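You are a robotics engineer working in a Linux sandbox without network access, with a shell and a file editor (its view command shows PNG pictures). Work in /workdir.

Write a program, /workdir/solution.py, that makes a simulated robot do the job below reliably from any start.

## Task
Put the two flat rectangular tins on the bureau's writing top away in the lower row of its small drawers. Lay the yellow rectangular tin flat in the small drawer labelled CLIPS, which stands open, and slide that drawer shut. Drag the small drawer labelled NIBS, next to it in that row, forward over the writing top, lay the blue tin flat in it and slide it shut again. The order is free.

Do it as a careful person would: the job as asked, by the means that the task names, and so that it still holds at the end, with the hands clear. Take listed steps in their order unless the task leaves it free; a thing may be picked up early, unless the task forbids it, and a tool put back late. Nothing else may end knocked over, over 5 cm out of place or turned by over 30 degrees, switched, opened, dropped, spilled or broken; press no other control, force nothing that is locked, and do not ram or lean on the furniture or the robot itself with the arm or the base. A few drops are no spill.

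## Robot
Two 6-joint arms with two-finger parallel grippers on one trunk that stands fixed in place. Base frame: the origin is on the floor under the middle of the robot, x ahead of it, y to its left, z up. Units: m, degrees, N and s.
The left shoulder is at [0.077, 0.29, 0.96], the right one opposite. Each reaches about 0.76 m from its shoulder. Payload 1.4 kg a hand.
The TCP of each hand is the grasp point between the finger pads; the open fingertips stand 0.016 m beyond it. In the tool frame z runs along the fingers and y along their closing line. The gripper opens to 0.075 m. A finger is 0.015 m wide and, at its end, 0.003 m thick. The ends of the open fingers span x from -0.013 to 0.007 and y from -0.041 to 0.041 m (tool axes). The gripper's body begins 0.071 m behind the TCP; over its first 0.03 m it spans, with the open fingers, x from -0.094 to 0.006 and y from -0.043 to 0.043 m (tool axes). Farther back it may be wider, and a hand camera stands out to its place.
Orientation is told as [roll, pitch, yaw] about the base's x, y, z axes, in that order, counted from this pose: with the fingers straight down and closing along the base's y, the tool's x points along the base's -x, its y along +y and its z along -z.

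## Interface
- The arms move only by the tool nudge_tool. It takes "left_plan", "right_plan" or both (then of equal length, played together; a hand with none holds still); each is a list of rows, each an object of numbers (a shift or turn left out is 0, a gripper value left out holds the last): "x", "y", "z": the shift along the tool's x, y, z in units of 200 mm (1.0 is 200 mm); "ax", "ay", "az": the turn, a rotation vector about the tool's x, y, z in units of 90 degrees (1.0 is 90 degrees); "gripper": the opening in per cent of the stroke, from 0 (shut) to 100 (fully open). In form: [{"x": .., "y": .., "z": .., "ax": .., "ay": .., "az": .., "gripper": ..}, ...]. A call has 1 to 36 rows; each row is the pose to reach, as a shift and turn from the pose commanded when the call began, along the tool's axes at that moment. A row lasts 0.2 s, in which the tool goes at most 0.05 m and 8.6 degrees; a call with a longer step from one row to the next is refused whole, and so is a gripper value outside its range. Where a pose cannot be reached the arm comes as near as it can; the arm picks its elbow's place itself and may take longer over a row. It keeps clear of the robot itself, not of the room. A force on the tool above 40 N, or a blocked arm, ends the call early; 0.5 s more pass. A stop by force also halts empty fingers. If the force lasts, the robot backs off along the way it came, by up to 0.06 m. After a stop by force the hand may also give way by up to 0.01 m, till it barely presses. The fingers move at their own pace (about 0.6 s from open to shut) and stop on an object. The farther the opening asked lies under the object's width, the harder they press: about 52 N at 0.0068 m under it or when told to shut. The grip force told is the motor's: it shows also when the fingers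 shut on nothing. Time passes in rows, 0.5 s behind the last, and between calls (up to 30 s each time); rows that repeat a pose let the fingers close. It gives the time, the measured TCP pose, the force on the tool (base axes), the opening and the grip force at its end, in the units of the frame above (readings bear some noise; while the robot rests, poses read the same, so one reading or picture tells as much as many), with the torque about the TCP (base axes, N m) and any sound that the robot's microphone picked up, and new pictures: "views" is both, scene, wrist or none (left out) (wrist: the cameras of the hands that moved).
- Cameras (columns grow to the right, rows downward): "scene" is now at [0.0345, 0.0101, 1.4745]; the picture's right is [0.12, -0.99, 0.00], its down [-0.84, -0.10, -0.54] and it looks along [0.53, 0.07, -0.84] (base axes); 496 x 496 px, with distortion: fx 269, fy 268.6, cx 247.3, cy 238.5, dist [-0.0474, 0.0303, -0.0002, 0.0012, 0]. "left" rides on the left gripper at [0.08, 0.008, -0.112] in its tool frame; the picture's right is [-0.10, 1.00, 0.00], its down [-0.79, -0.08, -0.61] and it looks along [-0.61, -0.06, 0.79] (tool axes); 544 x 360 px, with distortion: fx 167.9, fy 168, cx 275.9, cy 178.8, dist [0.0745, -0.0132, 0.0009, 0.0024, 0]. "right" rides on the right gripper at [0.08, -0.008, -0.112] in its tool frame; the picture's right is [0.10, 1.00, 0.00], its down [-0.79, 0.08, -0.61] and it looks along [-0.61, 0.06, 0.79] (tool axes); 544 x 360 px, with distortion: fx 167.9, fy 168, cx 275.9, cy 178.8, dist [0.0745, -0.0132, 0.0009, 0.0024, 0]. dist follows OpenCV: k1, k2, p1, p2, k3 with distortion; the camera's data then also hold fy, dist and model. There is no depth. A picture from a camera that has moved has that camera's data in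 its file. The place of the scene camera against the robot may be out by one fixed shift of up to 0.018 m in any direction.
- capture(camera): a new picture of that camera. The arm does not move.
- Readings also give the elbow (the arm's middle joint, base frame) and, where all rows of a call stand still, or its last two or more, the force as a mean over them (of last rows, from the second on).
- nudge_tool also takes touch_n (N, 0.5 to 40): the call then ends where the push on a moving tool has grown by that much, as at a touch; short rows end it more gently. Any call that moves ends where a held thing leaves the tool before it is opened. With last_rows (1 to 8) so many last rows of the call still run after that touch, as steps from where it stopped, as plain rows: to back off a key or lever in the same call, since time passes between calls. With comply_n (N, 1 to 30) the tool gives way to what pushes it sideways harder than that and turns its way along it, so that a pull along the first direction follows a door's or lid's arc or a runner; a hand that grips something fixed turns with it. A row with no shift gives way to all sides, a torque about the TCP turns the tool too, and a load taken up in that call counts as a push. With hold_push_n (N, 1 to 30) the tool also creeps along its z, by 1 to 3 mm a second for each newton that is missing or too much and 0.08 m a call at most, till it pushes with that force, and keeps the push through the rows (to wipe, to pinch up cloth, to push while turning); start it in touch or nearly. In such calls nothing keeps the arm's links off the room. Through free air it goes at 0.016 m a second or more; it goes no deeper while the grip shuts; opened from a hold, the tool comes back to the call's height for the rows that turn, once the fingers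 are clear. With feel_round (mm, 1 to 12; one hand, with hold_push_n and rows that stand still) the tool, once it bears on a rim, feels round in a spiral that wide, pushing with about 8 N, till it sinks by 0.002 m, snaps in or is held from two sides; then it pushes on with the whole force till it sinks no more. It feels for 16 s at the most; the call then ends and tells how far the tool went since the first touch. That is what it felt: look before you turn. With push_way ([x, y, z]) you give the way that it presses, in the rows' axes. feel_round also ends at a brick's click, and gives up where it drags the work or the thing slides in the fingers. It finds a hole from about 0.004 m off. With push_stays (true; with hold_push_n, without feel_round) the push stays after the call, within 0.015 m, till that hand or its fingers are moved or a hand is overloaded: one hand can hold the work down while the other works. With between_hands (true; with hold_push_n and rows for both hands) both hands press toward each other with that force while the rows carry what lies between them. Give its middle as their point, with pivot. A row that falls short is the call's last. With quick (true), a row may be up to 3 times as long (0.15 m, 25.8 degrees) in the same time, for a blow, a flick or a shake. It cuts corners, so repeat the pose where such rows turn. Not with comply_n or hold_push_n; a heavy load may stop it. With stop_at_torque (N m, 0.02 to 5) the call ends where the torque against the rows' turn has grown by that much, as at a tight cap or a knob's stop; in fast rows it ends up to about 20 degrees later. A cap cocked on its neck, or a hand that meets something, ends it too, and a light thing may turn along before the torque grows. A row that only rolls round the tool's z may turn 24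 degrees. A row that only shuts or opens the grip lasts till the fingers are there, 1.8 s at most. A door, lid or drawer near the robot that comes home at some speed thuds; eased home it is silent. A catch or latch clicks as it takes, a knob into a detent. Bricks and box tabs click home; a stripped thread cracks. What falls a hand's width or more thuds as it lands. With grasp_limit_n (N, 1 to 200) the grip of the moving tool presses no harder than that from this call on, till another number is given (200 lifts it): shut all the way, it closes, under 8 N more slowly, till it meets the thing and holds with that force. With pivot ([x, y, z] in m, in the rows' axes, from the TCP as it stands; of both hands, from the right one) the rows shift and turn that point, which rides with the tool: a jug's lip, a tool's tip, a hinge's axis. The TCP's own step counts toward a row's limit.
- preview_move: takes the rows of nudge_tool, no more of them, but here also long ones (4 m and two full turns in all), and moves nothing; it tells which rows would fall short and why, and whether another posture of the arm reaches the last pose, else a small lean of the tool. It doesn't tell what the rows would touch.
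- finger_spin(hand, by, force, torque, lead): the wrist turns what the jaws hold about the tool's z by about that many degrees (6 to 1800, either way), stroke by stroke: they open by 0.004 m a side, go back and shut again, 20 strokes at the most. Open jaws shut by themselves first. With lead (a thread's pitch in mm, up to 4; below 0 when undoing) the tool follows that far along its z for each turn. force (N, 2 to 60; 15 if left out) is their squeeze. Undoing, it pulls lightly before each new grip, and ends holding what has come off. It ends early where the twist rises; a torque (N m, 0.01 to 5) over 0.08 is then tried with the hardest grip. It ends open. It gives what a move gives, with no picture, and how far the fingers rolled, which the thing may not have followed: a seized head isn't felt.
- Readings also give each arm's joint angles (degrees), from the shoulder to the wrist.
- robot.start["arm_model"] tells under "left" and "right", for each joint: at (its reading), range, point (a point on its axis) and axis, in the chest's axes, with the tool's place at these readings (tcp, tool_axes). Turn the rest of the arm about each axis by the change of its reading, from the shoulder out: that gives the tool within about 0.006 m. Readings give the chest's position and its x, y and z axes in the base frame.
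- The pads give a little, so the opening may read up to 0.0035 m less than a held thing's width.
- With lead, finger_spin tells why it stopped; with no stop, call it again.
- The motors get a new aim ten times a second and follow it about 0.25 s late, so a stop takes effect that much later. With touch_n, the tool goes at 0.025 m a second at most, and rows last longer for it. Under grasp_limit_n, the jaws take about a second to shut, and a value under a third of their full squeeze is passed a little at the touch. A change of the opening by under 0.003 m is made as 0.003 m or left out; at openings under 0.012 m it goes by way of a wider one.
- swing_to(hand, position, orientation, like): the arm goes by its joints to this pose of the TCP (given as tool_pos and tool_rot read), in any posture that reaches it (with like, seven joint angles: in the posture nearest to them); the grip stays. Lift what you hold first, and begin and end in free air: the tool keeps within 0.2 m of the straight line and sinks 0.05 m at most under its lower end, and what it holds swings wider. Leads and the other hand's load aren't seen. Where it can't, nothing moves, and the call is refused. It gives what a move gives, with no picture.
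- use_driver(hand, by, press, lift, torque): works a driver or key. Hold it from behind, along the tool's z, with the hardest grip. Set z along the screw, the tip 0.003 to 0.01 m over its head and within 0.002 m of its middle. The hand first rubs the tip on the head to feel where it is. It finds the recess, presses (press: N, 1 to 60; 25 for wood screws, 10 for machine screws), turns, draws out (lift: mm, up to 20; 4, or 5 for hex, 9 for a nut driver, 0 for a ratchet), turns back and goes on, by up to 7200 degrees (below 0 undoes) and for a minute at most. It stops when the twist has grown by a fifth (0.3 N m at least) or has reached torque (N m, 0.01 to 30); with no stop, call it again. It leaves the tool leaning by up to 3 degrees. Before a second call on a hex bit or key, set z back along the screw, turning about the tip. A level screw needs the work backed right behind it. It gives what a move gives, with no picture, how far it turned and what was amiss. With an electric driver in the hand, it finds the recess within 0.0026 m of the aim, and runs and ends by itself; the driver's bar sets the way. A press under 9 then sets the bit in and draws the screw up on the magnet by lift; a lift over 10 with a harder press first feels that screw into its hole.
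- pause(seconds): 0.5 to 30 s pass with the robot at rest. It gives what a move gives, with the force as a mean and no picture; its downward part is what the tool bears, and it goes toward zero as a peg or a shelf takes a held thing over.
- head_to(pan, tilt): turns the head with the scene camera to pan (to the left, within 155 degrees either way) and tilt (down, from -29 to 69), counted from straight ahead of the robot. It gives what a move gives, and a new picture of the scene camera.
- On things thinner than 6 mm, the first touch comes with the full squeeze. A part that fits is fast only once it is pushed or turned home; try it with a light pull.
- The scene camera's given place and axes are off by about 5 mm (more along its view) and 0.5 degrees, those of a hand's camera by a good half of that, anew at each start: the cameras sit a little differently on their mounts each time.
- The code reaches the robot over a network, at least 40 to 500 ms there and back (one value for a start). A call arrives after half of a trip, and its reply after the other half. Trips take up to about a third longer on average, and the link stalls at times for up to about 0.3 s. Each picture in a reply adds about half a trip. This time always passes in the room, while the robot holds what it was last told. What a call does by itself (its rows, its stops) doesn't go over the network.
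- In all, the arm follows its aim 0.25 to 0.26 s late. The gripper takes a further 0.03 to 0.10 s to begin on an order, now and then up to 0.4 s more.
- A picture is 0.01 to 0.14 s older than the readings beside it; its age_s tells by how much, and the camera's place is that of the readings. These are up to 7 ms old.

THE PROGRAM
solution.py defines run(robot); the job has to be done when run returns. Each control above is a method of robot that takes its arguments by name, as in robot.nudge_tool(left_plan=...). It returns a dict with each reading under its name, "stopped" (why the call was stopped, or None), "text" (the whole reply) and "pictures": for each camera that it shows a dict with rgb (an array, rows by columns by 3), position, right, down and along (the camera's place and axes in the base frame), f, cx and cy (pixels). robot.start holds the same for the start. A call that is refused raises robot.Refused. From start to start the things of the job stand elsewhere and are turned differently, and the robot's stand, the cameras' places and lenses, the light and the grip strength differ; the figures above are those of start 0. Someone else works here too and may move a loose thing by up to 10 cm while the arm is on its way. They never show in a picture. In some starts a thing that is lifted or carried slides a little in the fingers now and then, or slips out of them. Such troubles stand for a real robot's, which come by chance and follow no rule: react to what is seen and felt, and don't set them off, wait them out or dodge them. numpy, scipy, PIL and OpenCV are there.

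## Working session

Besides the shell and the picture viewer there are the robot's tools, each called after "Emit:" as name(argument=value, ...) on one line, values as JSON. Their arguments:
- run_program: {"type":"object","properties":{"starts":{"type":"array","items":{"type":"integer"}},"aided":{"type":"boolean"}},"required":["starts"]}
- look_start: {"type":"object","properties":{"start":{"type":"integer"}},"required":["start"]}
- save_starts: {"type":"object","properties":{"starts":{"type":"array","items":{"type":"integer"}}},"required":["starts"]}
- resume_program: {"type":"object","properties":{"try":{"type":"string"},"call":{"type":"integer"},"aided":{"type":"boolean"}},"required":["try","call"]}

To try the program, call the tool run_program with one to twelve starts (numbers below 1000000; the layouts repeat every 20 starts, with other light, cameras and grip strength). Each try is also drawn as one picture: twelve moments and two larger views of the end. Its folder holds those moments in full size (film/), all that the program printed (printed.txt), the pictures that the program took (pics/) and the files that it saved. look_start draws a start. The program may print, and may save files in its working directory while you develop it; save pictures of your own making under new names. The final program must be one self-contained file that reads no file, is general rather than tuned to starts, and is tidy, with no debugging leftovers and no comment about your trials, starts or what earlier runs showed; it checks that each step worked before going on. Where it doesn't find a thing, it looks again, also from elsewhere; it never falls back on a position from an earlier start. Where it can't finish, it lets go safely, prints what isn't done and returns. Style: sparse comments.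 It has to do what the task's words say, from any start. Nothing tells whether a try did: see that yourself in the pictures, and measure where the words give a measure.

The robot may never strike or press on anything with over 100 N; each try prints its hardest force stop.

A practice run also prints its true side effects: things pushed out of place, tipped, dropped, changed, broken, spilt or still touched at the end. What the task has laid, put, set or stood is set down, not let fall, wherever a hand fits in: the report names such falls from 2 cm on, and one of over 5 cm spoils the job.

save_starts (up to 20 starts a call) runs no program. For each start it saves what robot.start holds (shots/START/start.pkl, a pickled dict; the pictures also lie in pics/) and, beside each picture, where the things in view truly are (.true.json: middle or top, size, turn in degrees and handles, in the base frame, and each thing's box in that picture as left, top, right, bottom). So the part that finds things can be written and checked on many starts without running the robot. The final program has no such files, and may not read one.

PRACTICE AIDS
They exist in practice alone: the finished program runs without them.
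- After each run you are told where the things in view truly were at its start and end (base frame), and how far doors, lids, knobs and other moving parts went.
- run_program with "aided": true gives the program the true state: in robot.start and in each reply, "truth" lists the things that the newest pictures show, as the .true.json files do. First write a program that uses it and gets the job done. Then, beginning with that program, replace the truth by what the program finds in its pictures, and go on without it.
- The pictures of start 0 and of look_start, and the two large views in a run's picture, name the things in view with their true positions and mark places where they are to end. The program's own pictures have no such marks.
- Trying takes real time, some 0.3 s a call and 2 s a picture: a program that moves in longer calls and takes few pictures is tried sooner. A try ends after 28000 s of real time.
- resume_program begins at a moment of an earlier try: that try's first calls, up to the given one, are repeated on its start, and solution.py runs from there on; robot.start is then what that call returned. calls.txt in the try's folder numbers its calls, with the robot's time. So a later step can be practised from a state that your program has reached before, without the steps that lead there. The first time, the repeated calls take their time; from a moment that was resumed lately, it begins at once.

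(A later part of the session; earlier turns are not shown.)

```bash
cd /workdir && ls && ls dev runs && cat dev/p1_model.py
```

```text
dev
m0.png
m1.png
pics
runs
shots
solution.py
start0
tab.py
v.png
dev:
__pycache__
cams.pkl
f1.py
g1.py
g2.py
g3.py
g4.py
geo.py
k1.py
k2.py
mont.py
p1_model.py
t1.py
u.py

runs:
002_start1
003_start0
004_start0
005_start0
006_start0
006_start1
006_start11
006_start12
006_start19
006_start8
"""Puts the yellow tin away in the CLIPS drawer and the blue tin in the NIBS drawer of the bureau.

The bureau's frame has its origin on the floor under the middle of the shut NIBS front,
x into the bureau, y to the left, z up. Lengths are in metres, angles in degrees.
"""
import cv2
import numpy as np
from scipy.spatial.transform import Rotation

TOP = 0.775
TOP_X, TOP_Y = (-0.285, 0.0), (-0.395, 0.243)
COLUMN = {"CLIPS": 0.15, "NIBS": 0.0}
TRAVEL = 0.112
FLOOR = 0.794
RIM = 0.8645
KNOB_Z = 0.806
LABEL_HALF = (0.0465, 0.0099)
LABEL_Z = (0.8397, 0.9247)
TIN_HALF = np.array([0.030, 0.022, 0.007])

FULL_GAP = 0.075
FINGERS_DOWN = np.diag([-1.0, 1.0, -1.0])
UPPER_ARM, FOREARM, WRIST, ELBOW_STRAIGHT = 0.264, 0.2522, 0.074, 13.76
WRIST_IN_TOOL = np.array([-0.044, 0.0, -0.1663])
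JOINT_LOW = np.array([-140.0, -80.0, 27.0, -84.0, 10.0, -113.0])
JOINT_HIGH = np.array([140.0, 110.0, 168.0, 84.0, 170.0, 113.0])
UP = np.array([0.0, 0.0, 1.0])


class Failure(Exception):
    """A step could not be done."""


# ---------------------------------------------------------------- geometry

def turn(axis, angle):
    a = np.radians(np.asarray(angle, float))
    i, j = [(1, 2), (2, 0), (0, 1)][axis]
    R = np.zeros(a.shape + (3, 3))
    R[..., axis, axis] = 1
    R[..., i, i] = R[..., j, j] = np.cos(a)
    R[..., j, i] = np.sin(a)
    R[..., i, j] = -np.sin(a)
    return R


def pose(position, R):
    position = np.asarray(position, float)
    T = np.zeros(np.broadcast_shapes(position.shape[:-1], R.shape[:-2]) + (4, 4))
    T[..., :3, :3], T[..., :3, 3], T[..., 3, 3] = R, position, 1
    return T


def inverse(T):
    R = np.swapaxes(T[..., :3, :3], -1, -2)
    return pose(-(R @ T[..., :3, 3:])[..., 0], R)


def apply(T, points):
    return points @ np.swapaxes(T[..., :3, :3], -1, -2) + T[..., None, :3, 3]


def shifted(T, shift):
    return pose(T[..., :3, 3] + shift, T[..., :3, :3])


def from_twist(v):
    return pose(v[..., :3], Rotation.from_rotvec(v[..., 3:], degrees=True).as_matrix())


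def to_twist(T):
    return np.concatenate([T[..., :3, 3], Rotation.from_matrix(T[..., :3, :3]).as_rotvec(degrees=True)], -1)


def heading(T):
    return np.degrees(np.arctan2(T[..., 1, 0], T[..., 0, 0]))


def tool_pose(position, tilt, yaw, roll=0.0):
    """Fingers leaning from straight down toward the direction yaw."""
    return pose(position, turn(2, yaw) @ turn(1, -np.asarray(tilt)) @ FINGERS_DOWN @ turn(2, roll))


def line(A, B, count):
    s = np.linspace(0, 1, count + 1)[1:, None]
    return A @ from_twist(to_twist(inverse(A) @ B) * s)


def grid(*axes):
    return [a.ravel() for a in np.meshgrid(*axes, indexing="ij")]


# ---------------------------------------------------------------- the arm's model

def shoulder(side):
    return np.array([0.06, 0.3 * side, 0.96])


def links(side, q):
    """The tool's pose, and the middles of the shoulder, elbow, wrist, roll joint and wrist motor."""
    j1, j2, j3, j4, j5, j6 = np.moveaxis(q, -1, 0)
    plane = turn(2, -side * j1)
    start = shoulder(side) + 0.02 * plane[..., 0]
    elbow = start + UPPER_ARM * (plane @ turn(1, j2))[..., 2]
    wrist = elbow + FOREARM * (plane @ turn(1, j2 + j3 - ELBOW_STRAIGHT))[..., 2]
    last = plane @ turn(1, j2 + j3 + j4)
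    centre = wrist + WRIST * last[..., 2]
    R = last @ turn(0, side * (90 - j5)) @ turn(2, -side * j6)
    joints = np.stack([start, elbow, wrist, centre, centre - 0.06 * last[..., 0]], -2)
    return pose(centre - R @ WRIST_IN_TOOL, R), joints


def forward(side, q):
    return links(side, q)[0]


def solve(side, T):
    """Joint angles with the elbow up; beyond its reach the elbow is straight."""
    R = T[..., :3, :3]
    centre = T[..., :3, 3] + R @ WRIST_IN_TOOL - shoulder(side)
    azimuth = np.degrees(np.arctan2(centre[..., 1], centre[..., 0]))
    local = turn(2, -azimuth) @ R
    pitch = np.arctan2(local[..., 0, 2], local[..., 2, 2]) % (2 * np.pi)
    out = np.hypot(centre[..., 0], centre[..., 1]) - 0.02 - WRIST * np.sin(pitch)
    up = centre[..., 2] - WRIST * np.cos(pitch)
    bend = np.arccos(np.clip((out ** 2 + up ** 2 - UPPER_ARM ** 2 - FOREARM ** 2) / (2 * UPPER_ARM * FOREARM), -1, 1))
    j2 = np.degrees(np.arctan2(out, up) - np.arctan2(FOREARM * np.sin(bend), UPPER_ARM + FOREARM * np.cos(bend)))
    j3 = np.degrees(bend) + ELBOW_STRAIGHT
    rest = turn(1, -np.degrees(pitch)) @ local
    j5 = 90 + side * np.degrees(np.arcsin(np.clip(rest[..., 1, 2], -1, 1)))
    j6 = side * np.degrees(np.arctan2(rest[..., 0, 1], rest[..., 0, 0]))
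    return np.stack([-side * azimuth, j2, j3, np.degrees(pitch) - j2 - j3, j5, j6], -1)


def joint_room(q):
    return np.minimum(q - JOINT_LOW, JOINT_HIGH - q).min(-1)


def finger_section(z):
    """The back edge's x and the thickness of a finger at the tool's z; its straight edge is at x = 0.007."""
    back = np.interp(-z, [-0.016, 0.007, 0.027, 0.04, 0.049, 0.055], [-0.006, -0.024, -0.043, -0.058, -0.077, -0.094])
    return back, np.interp(-z, [-0.016, 0.055], [0.003, 0.027])


def finger_points(gap):
    z = np.array([0.016, 0.008, 0, -0.008, -0.017, -0.026, -0.034, -0.041, -0.048, -0.055, -0.063, -0.07])
    back, thick = finger_section(z)
    return np.vstack([np.c_[x + 0 * z, side * (gap / 2 + y + 0 * z), z]
                      for side in (1, -1) for x in (0.007, back) for y in (0, thick)])


def hand_balls(gap):
    """Balls (x, y, z, radius) in the tool's frame that outline the hand and its camera."""
    plates = np.c_[tuple(grid(np.linspace(0.006, -0.094, 7), np.linspace(-0.043, 0.043, 5), [-0.062, -0.09]))]
    points = np.vstack([finger_points(gap), plates])
    balls = [(-0.044, 0, z, 0.03) for z in (-0.115, -0.14, -0.165)] + [(-0.084, 0, -0.1, 0.013)]
    balls += [(x, 0, -0.117, 0.007) for x in np.arange(-0.005, 0.07, 0.013)] + [(0.085, 0, -0.117, 0.02)]
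    return np.vstack([np.c_[points, np.zeros(len(points))], balls])


def arm_balls(joints):
    start, elbow, wrist, centre, motor = np.moveaxis(joints, -2, 0)
    places = [start + (elbow - start) * s for s in (0.35, 0.6, 0.8, 1)]
    places += [elbow + (wrist - elbow) * s for s in (0.25, 0.5, 0.75, 1)]
    places += [centre, motor, motor + (wrist - centre) * 0.45]
    return np.stack(places, -2), np.array([0.04, 0.04, 0.05, 0.055, 0.05, 0.04, 0.04, 0.045, 0.035, 0.042, 0.042])


def tin_points():
    x, y, z = grid(np.linspace(-1, 1, 7), np.linspace(-1, 1, 5), [-1, 1])
    return np.c_[x, y, z][(abs(x) == 1) | (abs(y) == 1)] * TIN_HALF


def box_distance(points, boxes):
    """Signed distance of each point from the nearest box (x0, x1, y0, y1, z0, z1)."""
    x, y, z = np.moveaxis(points.astype(np.float32), -1, 0)
    best = np.full(x.shape, 1.0, np.float32)
    for x0, x1, y0, y1, z0, z1 in np.asarray(boxes, np.float32):
        a, b, c = np.maximum(x0 - x, x - x1), np.maximum(y0 - y, y - y1), np.maximum(z0 - z, z - z1)
        outside = np.sqrt(np.maximum(a, 0) ** 2 + np.maximum(b, 0) ** 2 + np.maximum(c, 0) ** 2)
        np.minimum(best, outside + np.minimum(np.maximum(a, np.maximum(b, c)), 0), out=best)
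    return best


ROBOT_BOXES = [(-0.06, 0.16, -0.4, 0.4, 0.86, 0.9), (-0.075, 0.005, -0.04, 0.04, 0.0, 1.6),
               (0.01, 0.11, 0.25, 0.35, 0.9, 0.99), (0.01, 0.11, -0.35, -0.25, 0.9, 0.99)]
DESK_BOX = (TOP_X[0], 0.2, TOP_Y[0], TOP_Y[1], 0.0, TOP)


def knob_box(y, z, slid=0.0):
    return (-slid - 0.026, -slid, y - 0.011, y + 0.011, z - 0.011, z + 0.011)


def drawer_boxes(name, slid):
    """Front, two sides and floor."""
    y, x = COLUMN[name], -slid
    return [(x, x + 0.018, y - 0.073, y + 0.073, 0.783, RIM),
            (x, x + 0.15, y - 0.07, y - 0.062, 0.785, 0.85), (x, x + 0.15, y + 0.062, y + 0.07, 0.785, 0.85),
            (x, x + 0.15, y - 0.07, y + 0.07, 0.785, FLOOR)]


def cabinet_boxes():
    """Upper drawers, the other lower ones, the cupboard with its knobs, and the sideboard beside the bureau."""
    boxes = [(0, 0.2, -0.38, 0.23, RIM, 0.96), (0, 0.2, -0.38, -0.075, TOP, 0.87),
             (-0.022, 0.2, -0.395, 0.243, 0.955, 1.8), (-0.054, 0, -0.13, -0.02, 1.04, 1.076),
             (-0.26, 0.2, 0.35, 1.3, 0.0, 0.82), (0.0, 0.2, 0.35, 1.3, 0.8, 1.25)]
    return boxes + [knob_box(y, KNOB_Z + 0.085) for y in (0.15, 0, -0.15, -0.3)] + [knob_box(-0.15, KNOB_Z)]
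```

```bash
cd /workdir && cat solution.py && cat dev/u.py && cat dev/mont.py && sed -n 1,200p dev/geo.py
```

```text
import sys,pickle
sys.path.insert(0,'/workdir/dev')
from p1_model import *
import geo
LAG=np.array([.3,.9,.7,.55,.45,.45]); BIAS=np.array([0,-.05,-.2,-.15,0,0])
def read(r,h): return pose(r[h+'_tool_pos'],Rotation.from_euler('xyz',r[h+'_tool_rot'],degrees=True).as_matrix()@FINGERS_DOWN)
class Arm:
    def __init__(s,robot,h):
        s.robot=robot;s.h=h;s.side=1 if h=='left' else -1; s.T=read(robot.start,h); s.cmd=s.T.copy()
    @property
    def q(s): return solve(s.side,s.T)
    def go(s,q,views='none'):
        q0=s.q; T=forward(s.side,q0+(q-q0)*np.linspace(0,1,21)[:,None]); tw=to_twist(inverse(T[:-1])@T[1:])
        n=int(max(np.linalg.norm(tw[:,:3],axis=1).max()*20/.028,np.linalg.norm(tw[:,3:],axis=1).max()*20/6))+2
        Q=q0+(q-q0)*np.linspace(0,1,n+1)[1:,None]
        o=solve(s.side,s.cmd)-q0; w=np.clip(abs(Q-q0)/.3,0,1)*np.clip(np.arange(1,n+1)/2,0,1)[:,None]
        C=forward(s.side,Q+o+w*(BIAS+LAG*np.sign(q-q0)-o))
        for k in range(0,n,36):
            tw=to_twist(inverse(s.cmd)@C[k:k+36])/([.2]*3+[90]*3)
            r=s.robot.nudge_tool(**{s.h+'_plan':[dict(zip(['x','y','z','ax','ay','az'],map(float,t))) for t in tw]},views=views if k+36>=n else 'none')
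            s.cmd=C[k:k+36][-1]
        s.T=read(r,s.h); np.set_printoptions(suppress=True,linewidth=200)
        print(s.h[0],'dq',(s.q-q).round(1),np.sign(q-q0).astype(int),'err',((s.T-forward(s.side,q))[:3,3]*1000).round(1),r['stopped'] or '')
        r['qdes']=q; r['qprev']=q0; r['hand']=s.h
        return r
def run(robot):
    st=robot.start
    i=int(np.argmin([np.abs(np.array(pickle.load(open(f'/workdir/shots/{i}/start.pkl','rb'))['right_tool_pos'])-st['right_tool_pos']).sum() for i in range(20)]))
    L=geo.layouts()[i]; B=pose(L['O'],L['Rb']); print('layout',i)
    log=[st]; A={h:Arm(robot,h) for h in('left','right')}
    park=np.array([0,-45,140,25,90,0.])
    for a in A.values(): log.append(a.go(park))
    log.append(robot.capture(camera='scene'))
    c=apply(B,np.array([[-.1,.05,.82]]))[0]-[0,0,1.49]
    log.append(robot.head_to(pan=float(np.degrees(np.arctan2(c[1],c[0]))),tilt=float(np.degrees(np.arctan2(-c[2],np.hypot(*c[:2]))))))
    if L['yaw']<-10:
        log.append(A['left'].go(park+[-60,0,0,0,0,0])); log.append(A['right'].go(park+[60,0,0,0,0,0],'both'))
    boxes=[(-.3,0,-.4,.25,0,.81)]+cabinet_boxes()+drawer_boxes('CLIPS',TRAVEL)+drawer_boxes('NIBS',0)
    rng=np.random.default_rng(i); H=hand_balls(.075)
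    def clear(a,q):
        T,J=links(a.side,q); P,r=arm_balls(J); Hp=apply(T,H[:,:3])
        d=(box_distance(apply(inverse(B),np.concatenate([Hp,P],-2)),boxes)-np.r_[H[:,3],r]).min(-1)
        return np.minimum(d,(box_distance(Hp,ROBOT_BOXES)-H[:,3]).min(-1))
    for h,a in A.items():
        if h=='left' and L['yaw']<-10: continue
        n=0;tries=0
        while n<(14 if L['yaw']<-10 else 8) and tries<20000:
            tries+=1
            p=rng.uniform([-.26,-.05,.85],[-.04,.2,.98]); w=apply(B,p[None])[0]-shoulder(a.side); az=np.degrees(np.arctan2(w[1],w[0]))-L['yaw']
            q=solve(a.side,B@tool_pose(p,rng.uniform(15,68),np.clip(az,-45,45)+rng.uniform(-25,25),rng.choice([0,0,0,1])*rng.uniform(-45,45)))
            if joint_room(q)<0 or clear(a,q)<.03 or clear(a,a.q+(q-a.q)*np.linspace(.15,1,15)[:,None]).min()<.02: continue
            log.append(a.go(q,'wrist')); n+=1
        if clear(a,a.q+(park-a.q)*np.linspace(.15,1,15)[:,None]).min()<.01: break
        a.go(park)
    pickle.dump((i,log),open('log.pkl','wb'))
import json,cv2,numpy as np,pickle
from scipy.spatial.transform import Rotation as Rot
R0=np.diag([-1.,1.,-1.])
def rot(rpy): return Rot.from_euler('xyz',rpy,degrees=True).as_matrix()@R0
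def load(f):
    f=f.replace('.png','')
    d=json.load(open(f+'.json')); d['rgb']=cv2.imread(f+'.png')[:,:,::-1].copy(); return d
def camR(d):
    R=np.array([d['right'],d['down'],d['along']]).T
    u,_,v=np.linalg.svd(R); return u@v
def K(d): return np.array([[d['f'],0,d['cx']],[0,d['fy'],d['cy']],[0,0,1]])
def proj(d,P,R=None,t=None):
    R=camR(d) if R is None else R; t=np.array(d['position']) if t is None else t
    C=(np.atleast_2d(P)-t)@R
    return cv2.projectPoints(C.astype(float),np.zeros(3),np.zeros(3),K(d),np.array(d['dist'],float))[0][:,0]
def ray(d,uv,R=None):
    R=camR(d) if R is None else R
    n=cv2.undistortPointsIter(np.array(uv,float).reshape(-1,1,2),K(d),np.array(d['dist'],float),None,None,(3,50,1e-9))[:,0]
    return np.c_[n,np.ones(len(n))]@R.T
def plane_view(d,o,a,b,ra,rb,s,R=None,t=None):
    A,B=np.meshgrid(np.arange(ra[0],ra[1],s*np.sign(ra[1]-ra[0])),np.arange(rb[0],rb[1],s*np.sign(rb[1]-rb[0])))
    P=np.array(o)+A.reshape(-1,1)*np.array(a)+B.reshape(-1,1)*np.array(b)
    uv=proj(d,P,R,t).reshape(*A.shape,2).astype(np.float32)
    return cv2.remap(d['rgb'][:,:,::-1].copy(),uv[...,0],uv[...,1],cv2.INTER_CUBIC)
def grid(im,ra,rb,s,step=0.02):
    for v in np.arange(np.ceil(min(ra)/step)*step,max(ra),step):
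        x=int(round(abs(v-ra[0])/s)); ov=im.copy(); cv2.line(ov,(x,0),(x,im.shape[0]),(0,255,0),1); im[:]=cv2.addWeighted(ov,0.35,im,0.65,0); cv2.putText(im,'%d'%round(v*1000),(x+1,12),0,0.4,(0,0,255),1)
    for v in np.arange(np.ceil(min(rb)/step)*step,max(rb),step):
        y=int(round(abs(v-rb[0])/s)); ov=im.copy(); cv2.line(ov,(0,y),(im.shape[1],y),(0,255,0),1); im[:]=cv2.addWeighted(ov,0.35,im,0.65,0); cv2.putText(im,'%d'%round(v*1000),(1,y-1),0,0.4,(0,0,255),1)
    return im
import sys,cv2,numpy as np,os
# mont.py out cols scale files...
out,cols,sc=sys.argv[1],int(sys.argv[2]),float(sys.argv[3])
ims=[]
for f in sys.argv[4:]:
    im=cv2.imread(f)
    if '_left' in f or '_right' in f: im=cv2.rotate(im,cv2.ROTATE_180)
    im=cv2.resize(im,None,fx=sc,fy=sc,interpolation=cv2.INTER_CUBIC if sc>1 else cv2.INTER_AREA)
    cv2.putText(im,f.split('/')[-3][-8:]+' '+os.path.basename(f)[:-4] if f.count('/')>1 else f,(4,16),0,0.5,(0,255,255),1)
    ims.append(im)
H=max(i.shape[0] for i in ims);W=max(i.shape[1] for i in ims)
ims=[cv2.copyMakeBorder(i,0,H-i.shape[0],0,W-i.shape[1],0) for i in ims]
while len(ims)%cols: ims.append(np.zeros_like(ims[0]))
cv2.imwrite(out,np.vstack([np.hstack(ims[j:j+cols]) for j in range(0,len(ims),cols)]))
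import numpy as np, json, pickle
from scipy.spatial.transform import Rotation as Rot
R0=np.diag([-1.,1.,-1.])
def ik(side,p,R):
    W=p+R@np.array([-0.044,0,-0.1663])
    base=np.array([0.06,0.3*side,0.96]); v=W-base
    az=np.arctan2(v[...,1],v[...,0]); o=np.zeros_like(az)
    e=np.stack([np.cos(az),np.sin(az),o],-1); n=np.stack([-np.sin(az),np.cos(az),o],-1); ez=np.array([0,0,1.])
    z=R[...,2]
    pitch=np.arctan2((z*e).sum(-1),z[...,2])%(2*np.pi)
    u=np.sin(pitch)[...,None]*e+np.cos(pitch)[...,None]*ez
    J4=W-0.074*u
    r=((J4-base)*e).sum(-1)-0.02; h=J4[...,2]-0.96; D=np.hypot(r,h)
    a,b=0.264,0.2522
    bend=np.arccos(np.clip((D*D-a*a-b*b)/(2*a*b),-1,1))
    j2=np.arctan2(r,h)-np.arctan2(b*np.sin(bend),a+b*np.cos(bend))
    j3=bend+np.radians(13.76); j4=pitch-j2-j3
    j5=np.pi/2+side*np.arcsin(np.clip((z*n).sum(-1),-1,1))
    a5=np.cross(u,n)
    j6=np.arctan2((np.cross(a5,-R[...,0])*z).sum(-1),(-R[...,0]*a5).sum(-1))*-side
    q=np.degrees(np.stack([-side*az,j2,j3,j4,j5,j6],-1))
    el=base+e*(0.02+a*np.sin(j2))[...,None]+ez*(a*np.cos(j2))[...,None]
    return q,D,dict(W=W,J4=J4,el=el,a5=a5,u=u)
def hand_points(gap):
    pts=[]
    zs=np.array([.016,.008,0,-.007,-.017,-.027,-.034,-.04,-.045,-.049,-.055,-.063,-.071])
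    back=np.interp(-zs,[-.016,.007,.027,.04,.049,.055],[-.006,-.024,-.043,-.058,-.077,-.094])
    th=np.interp(-zs,[-.016,.055],[.003,.027])
    for z,b,t in zip(zs,back,th):
        for x in ([.007,b] if z>-.06 else np.linspace(.007,b,8)):
            for y in (gap/2,gap/2+t): pts+=[(x,y,z),(x,-y,z)]
    for z in (-.062,-.09):
        for x in np.linspace(.006,-.094,11):
            for y in np.linspace(-.043,.043,7): pts.append((x,y,z))
    pts=[p+(0,) for p in pts]
    pts+=[(-.044,0,z,.03) for z in (-.11,-.13,-.15,-.17)]+[(-.084,0,-.1,.013)]
    pts+=[(x,0,-.117,.006) for x in np.arange(-.01,.08,.012)]+[(.085,0,-.117,.019)]
    return np.array(pts)
def boxes(clips,nibs):
    B=[(-.29,.25,-.41,.26,0,.775),(0,.25,-.38,.23,.865,.96),(-.022,.25,-.39,.24,.955,1.7),(-.052,0,-.13,-.02,1.04,1.076),(0,.25,-.38,-.075,.775,.87)]
    for y in (.15,0,-.15): B.append((-.026,0,y-.011,y+.011,.88,.902))
    B.append((-.026,0,-.161,-.139,.795,.817))
    for y,s in ((.15,clips),(0,nibs)):
        B+=[(-s,-s+.018,y-.073,y+.073,.783,.8645),(-s-.026,-s,y-.011,y+.011,.795,.817),(-s,-s+.15,y-.07,y-.062,.785,.85),(-s,-s+.15,y+.062,y+.07,.785,.85),(-s,-s+.15,y-.07,y+.07,.785,.794)]
    return np.array(B)
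def sdf(P,B):
    c=(B[:,0::2]+B[:,1::2])/2; h=(B[:,1::2]-B[:,0::2])/2
    q=np.abs(P[...,None,:]-c)-h
    return np.linalg.norm(np.maximum(q,0),axis=-1)+np.minimum(q.max(-1),0)
def Rz(a): return Rot.from_euler('z',a,degrees=True).as_matrix()
def tool(th,yaw,roll=0): return Rz(yaw)@Rot.from_euler('y',-th,degrees=True).as_matrix()@R0@Rz(roll)
def layouts():
    L=[]
    for i in range(20):
        T={}
        for c in ['scene','left','right']:
            for t in json.load(open(f'/workdir/shots/{i}/pics/000_{c}.true.json'))['things']: T[t['name']]=t
        ax=-np.array(T['nibs drawer']['axis']); yaw=np.degrees(np.arctan2(ax[1],ax[0])); Rb=Rz(yaw)
        O=np.array(T['nibs drawer']['handles'][0])+Rb[:,0]*0.021; O[2]=0
        tins={k:(Rb.T@(np.array(T[n]['centre'])-O),T[n]['yaw']-yaw) for k,n in (('y','paper clip tin'),('b','nib tin'),('p','polishing block'),('w','beeswax tin')) if n in T}
        L.append(dict(O=O,yaw=yaw,Rb=Rb,tins=tins))
    return L
def clear(L,side,p,R,gap,B):
    H=hand_points(gap); P=p+H[:,:3]@R.T
    q,D,J=ik(side,L['O']+L['Rb']@p,L['Rb']@R)
    A=(np.array([J['W']+.06*J['a5'],J['J4'],J['J4']+.04*J['a5']])-L['O'])@L['Rb']
    d=np.r_[sdf(P,B).min(1)-H[:,3],sdf(A,B).min(1)-np.array([.042,.045,.04])]
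    return d,q,D
if __name__=='__main__':
    d=pickle.load(open('../shots/1/start.pkl','rb'))
    for h,s in(('left',1),('right',-1)):
        print(ik(s,np.array(d[h+'_tool_pos']),Rot.from_euler('xyz',d[h+'_tool_rot'],degrees=True).as_matrix()@R0)[0].round(1),d[h+'_joint angles'])
    print(ik(1,np.array([0.6028,0.1999,0.8697]),tool(44.7,-44.8))[0].round(1),[4.7, 42.6, 0.0, 78.9, 21.4, 63.0, -30.9])
    print(ik(-1,np.array([0.4488,-0.2,0.9518]),tool(19.8,.4))[0].round(1),[14.7, 19.9, 0.0, 87.2, 53.5, 94.3, 13.6])
    for i,L in enumerate(layouts()):
        s=''
        for k in 'yb':
            p,a=L['tins'][k]; w=L['O']+L['Rb']@p
            ds=[np.hypot(w[0]-.06,w[1]-.3*sd) for sd in(1,-1)]
            azs=[np.degrees(np.arctan2(w[1]-.3*sd,w[0]-.06))-L['yaw'] for sd in (1,-1)]
            s+=f' | {k} {p[0]:.3f} {p[1]:.3f} long {(a+180)%180-90:4.0f} dL {ds[0]:.2f} az {azs[0]:4.0f} dR {ds[1]:.2f} az {azs[1]:4.0f}'
        print(i,L['O'][:2].round(3),round(L['yaw']),s)
```

```bash
cd /workdir && ls runs/006_start0 runs/006_start0/pics | head -80; python3 dev/mont.py m0.png 3 1 runs/006_start0/pics/*scene.png runs/006_start1/pics/*scene.png; python3 dev/mont.py m1.png 3 1 $(ls runs/006_start0/pics/*{left,right}.png | head -12)
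```

```text
runs/006_start0:
calls.txt
film
film.png
log.pkl
pics
printed.txt
solution.py

runs/006_start0/pics:
000_left.json
000_left.png
000_right.json
000_right.png
000_scene.json
000_scene.png
004_scene.json
004_scene.png
005_scene.json
005_scene.png
006_left.json
006_left.png
008_left.json
008_left.png
009_left.json
009_left.png
011_left.json
011_left.png
012_left.json
012_left.png
014_left.json
014_left.png
015_left.json
015_left.png
017_left.json
017_left.png
020_right.json
020_right.png
022_right.json
022_right.png
023_right.json
023_right.png
025_right.json
025_right.png
026_right.json
026_right.png
028_right.json
028_right.png
029_right.json
029_right.png
031_right.json
031_right.png
```

View /workdir/m0.png

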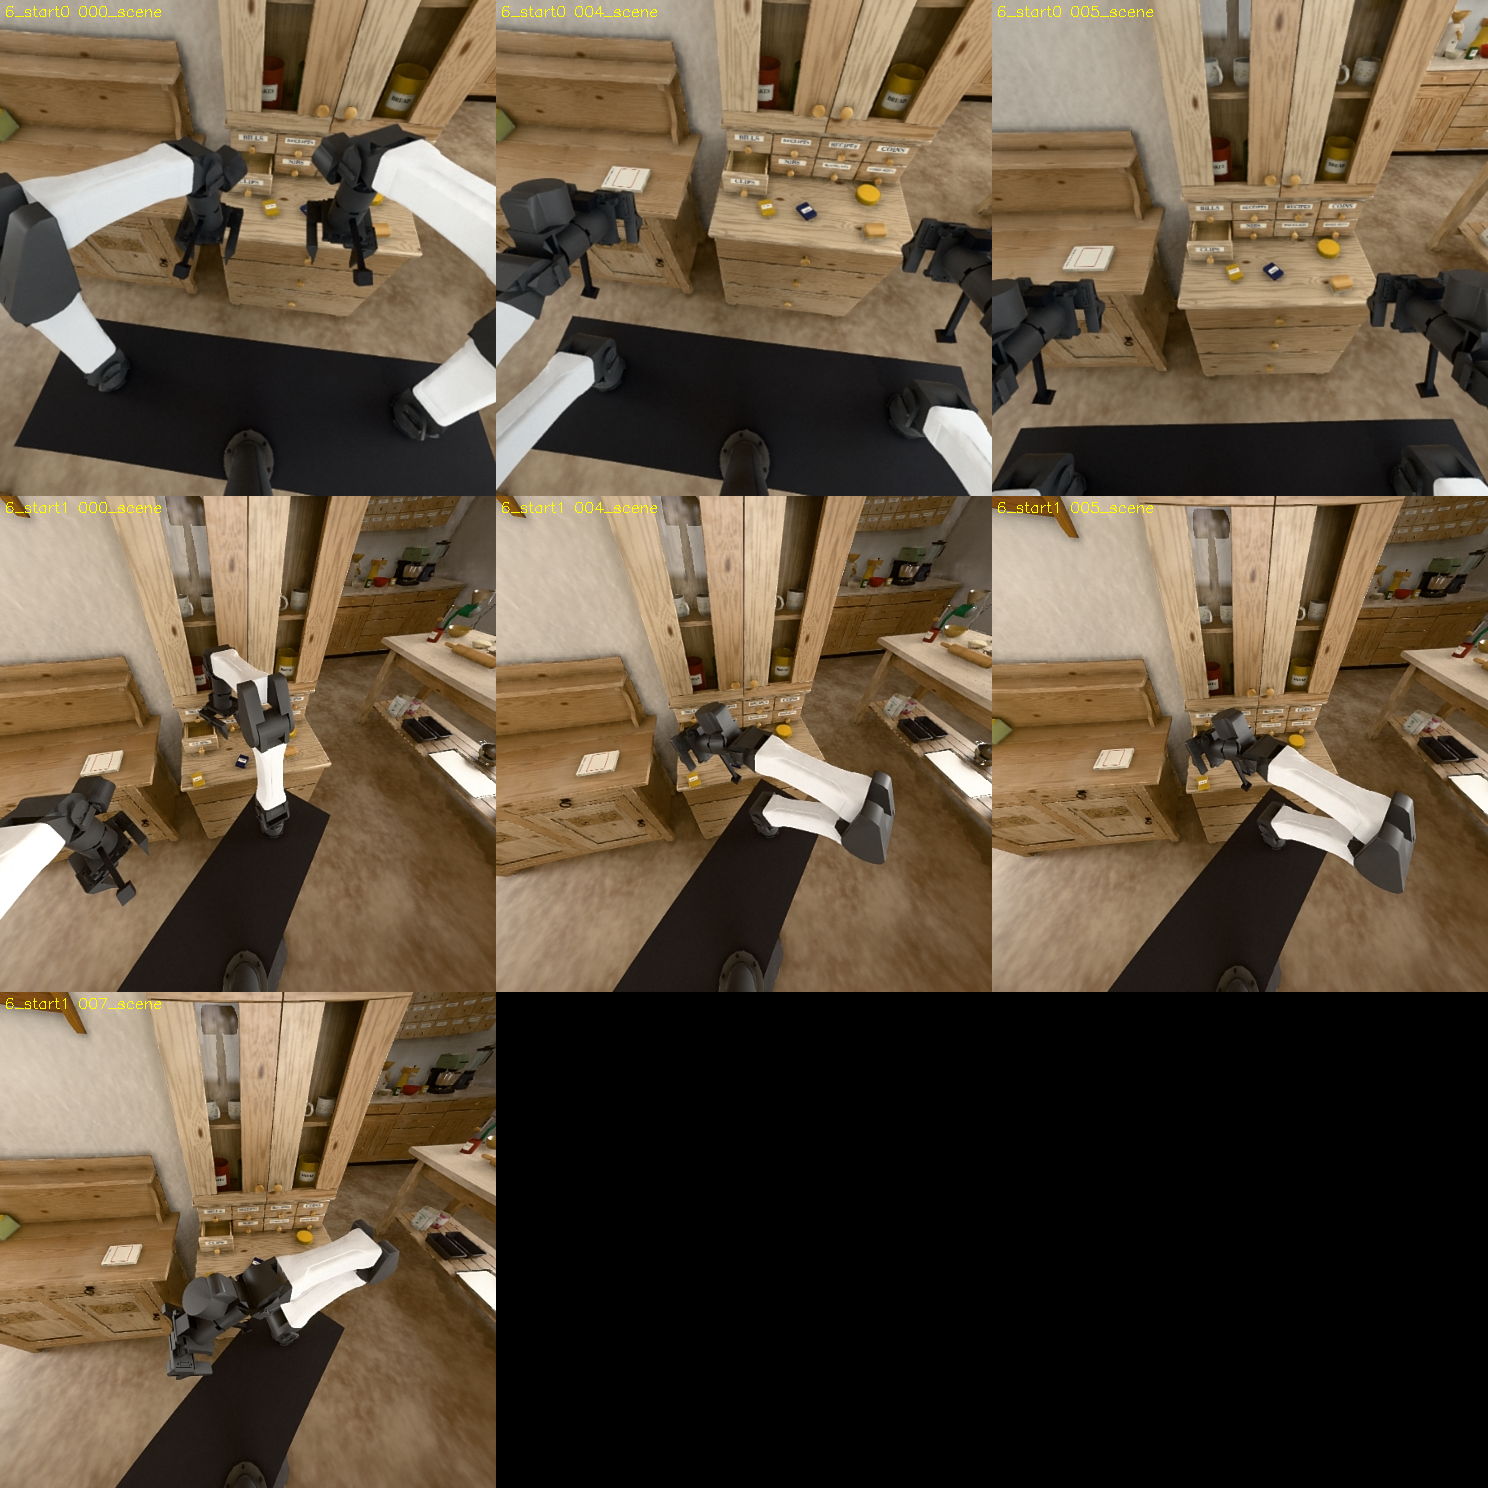

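View /workdir/m1.png

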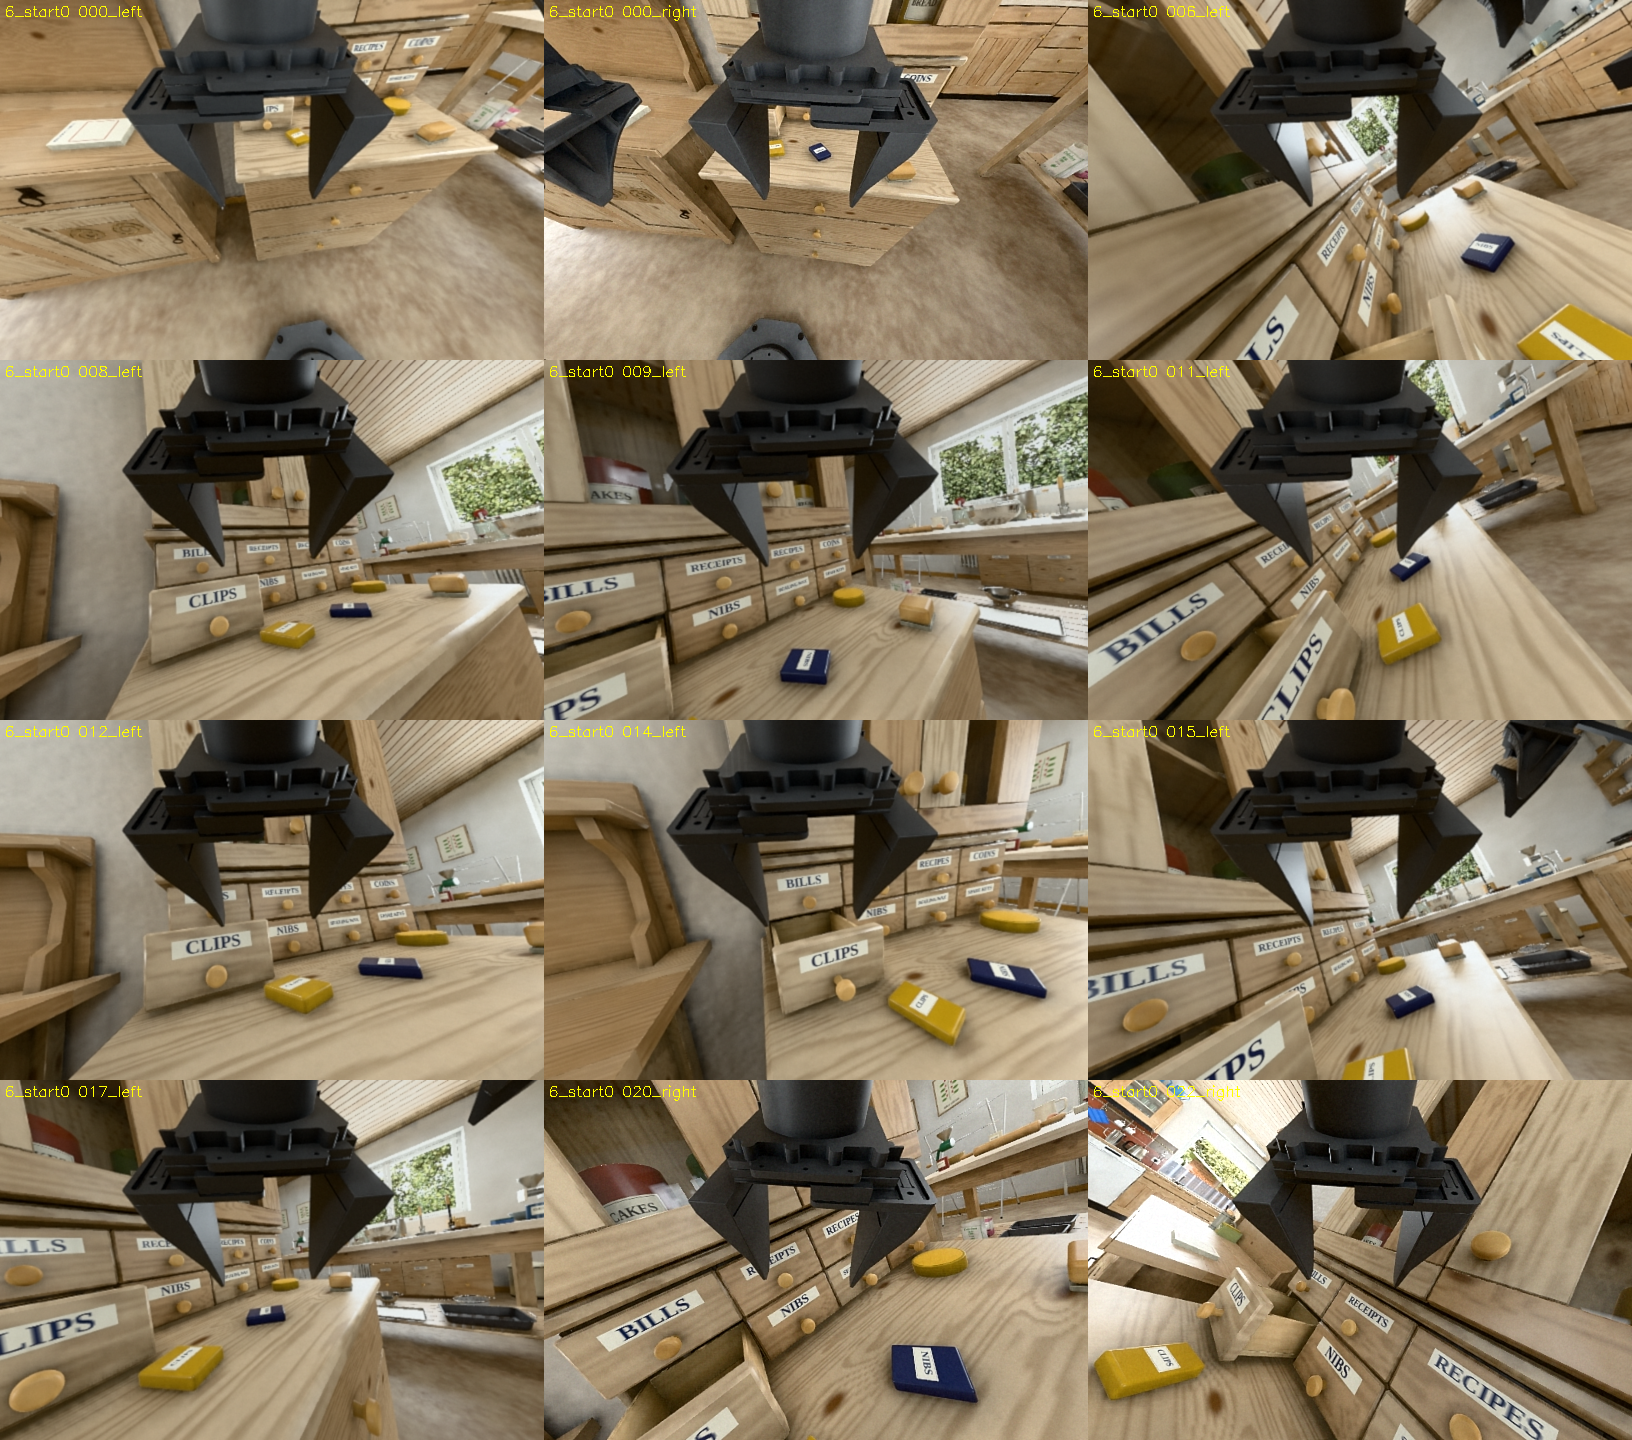

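```bash
cd /workdir && cat > dev/f2.py <<'E'
import cv2,numpy as np,glob
rows=[]
for f in ['runs/006_start0/pics/014_left.png','runs/006_start0/pics/022_right.png']+[sorted(glob.glob(f'runs/006_start{s}/pics/0*_right.png'))[4] for s in (1,11,19)]:
    im=cv2.rotate(cv2.imread(f),cv2.ROTATE_180); x=im.astype(np.float32)+6
    B,G,R=x[...,0],x[...,1],x[...,2]
    a=(B-R)/(B+R); b=(G-B)/(G+B)
    g=lambda v,l,h:cv2.cvtColor(np.clip((v-l)/(h-l)*255,0,255).astype(np.uint8),cv2.COLOR_GRAY2BGR)
    rows.append(np.hstack([im,g(a,-.35,.05),g(R-1.37*B,60,-90)]))
cv2.imwrite('m0.png',np.vstack(rows))
E
python3 dev/f2.py
```

```text
(no output)
```

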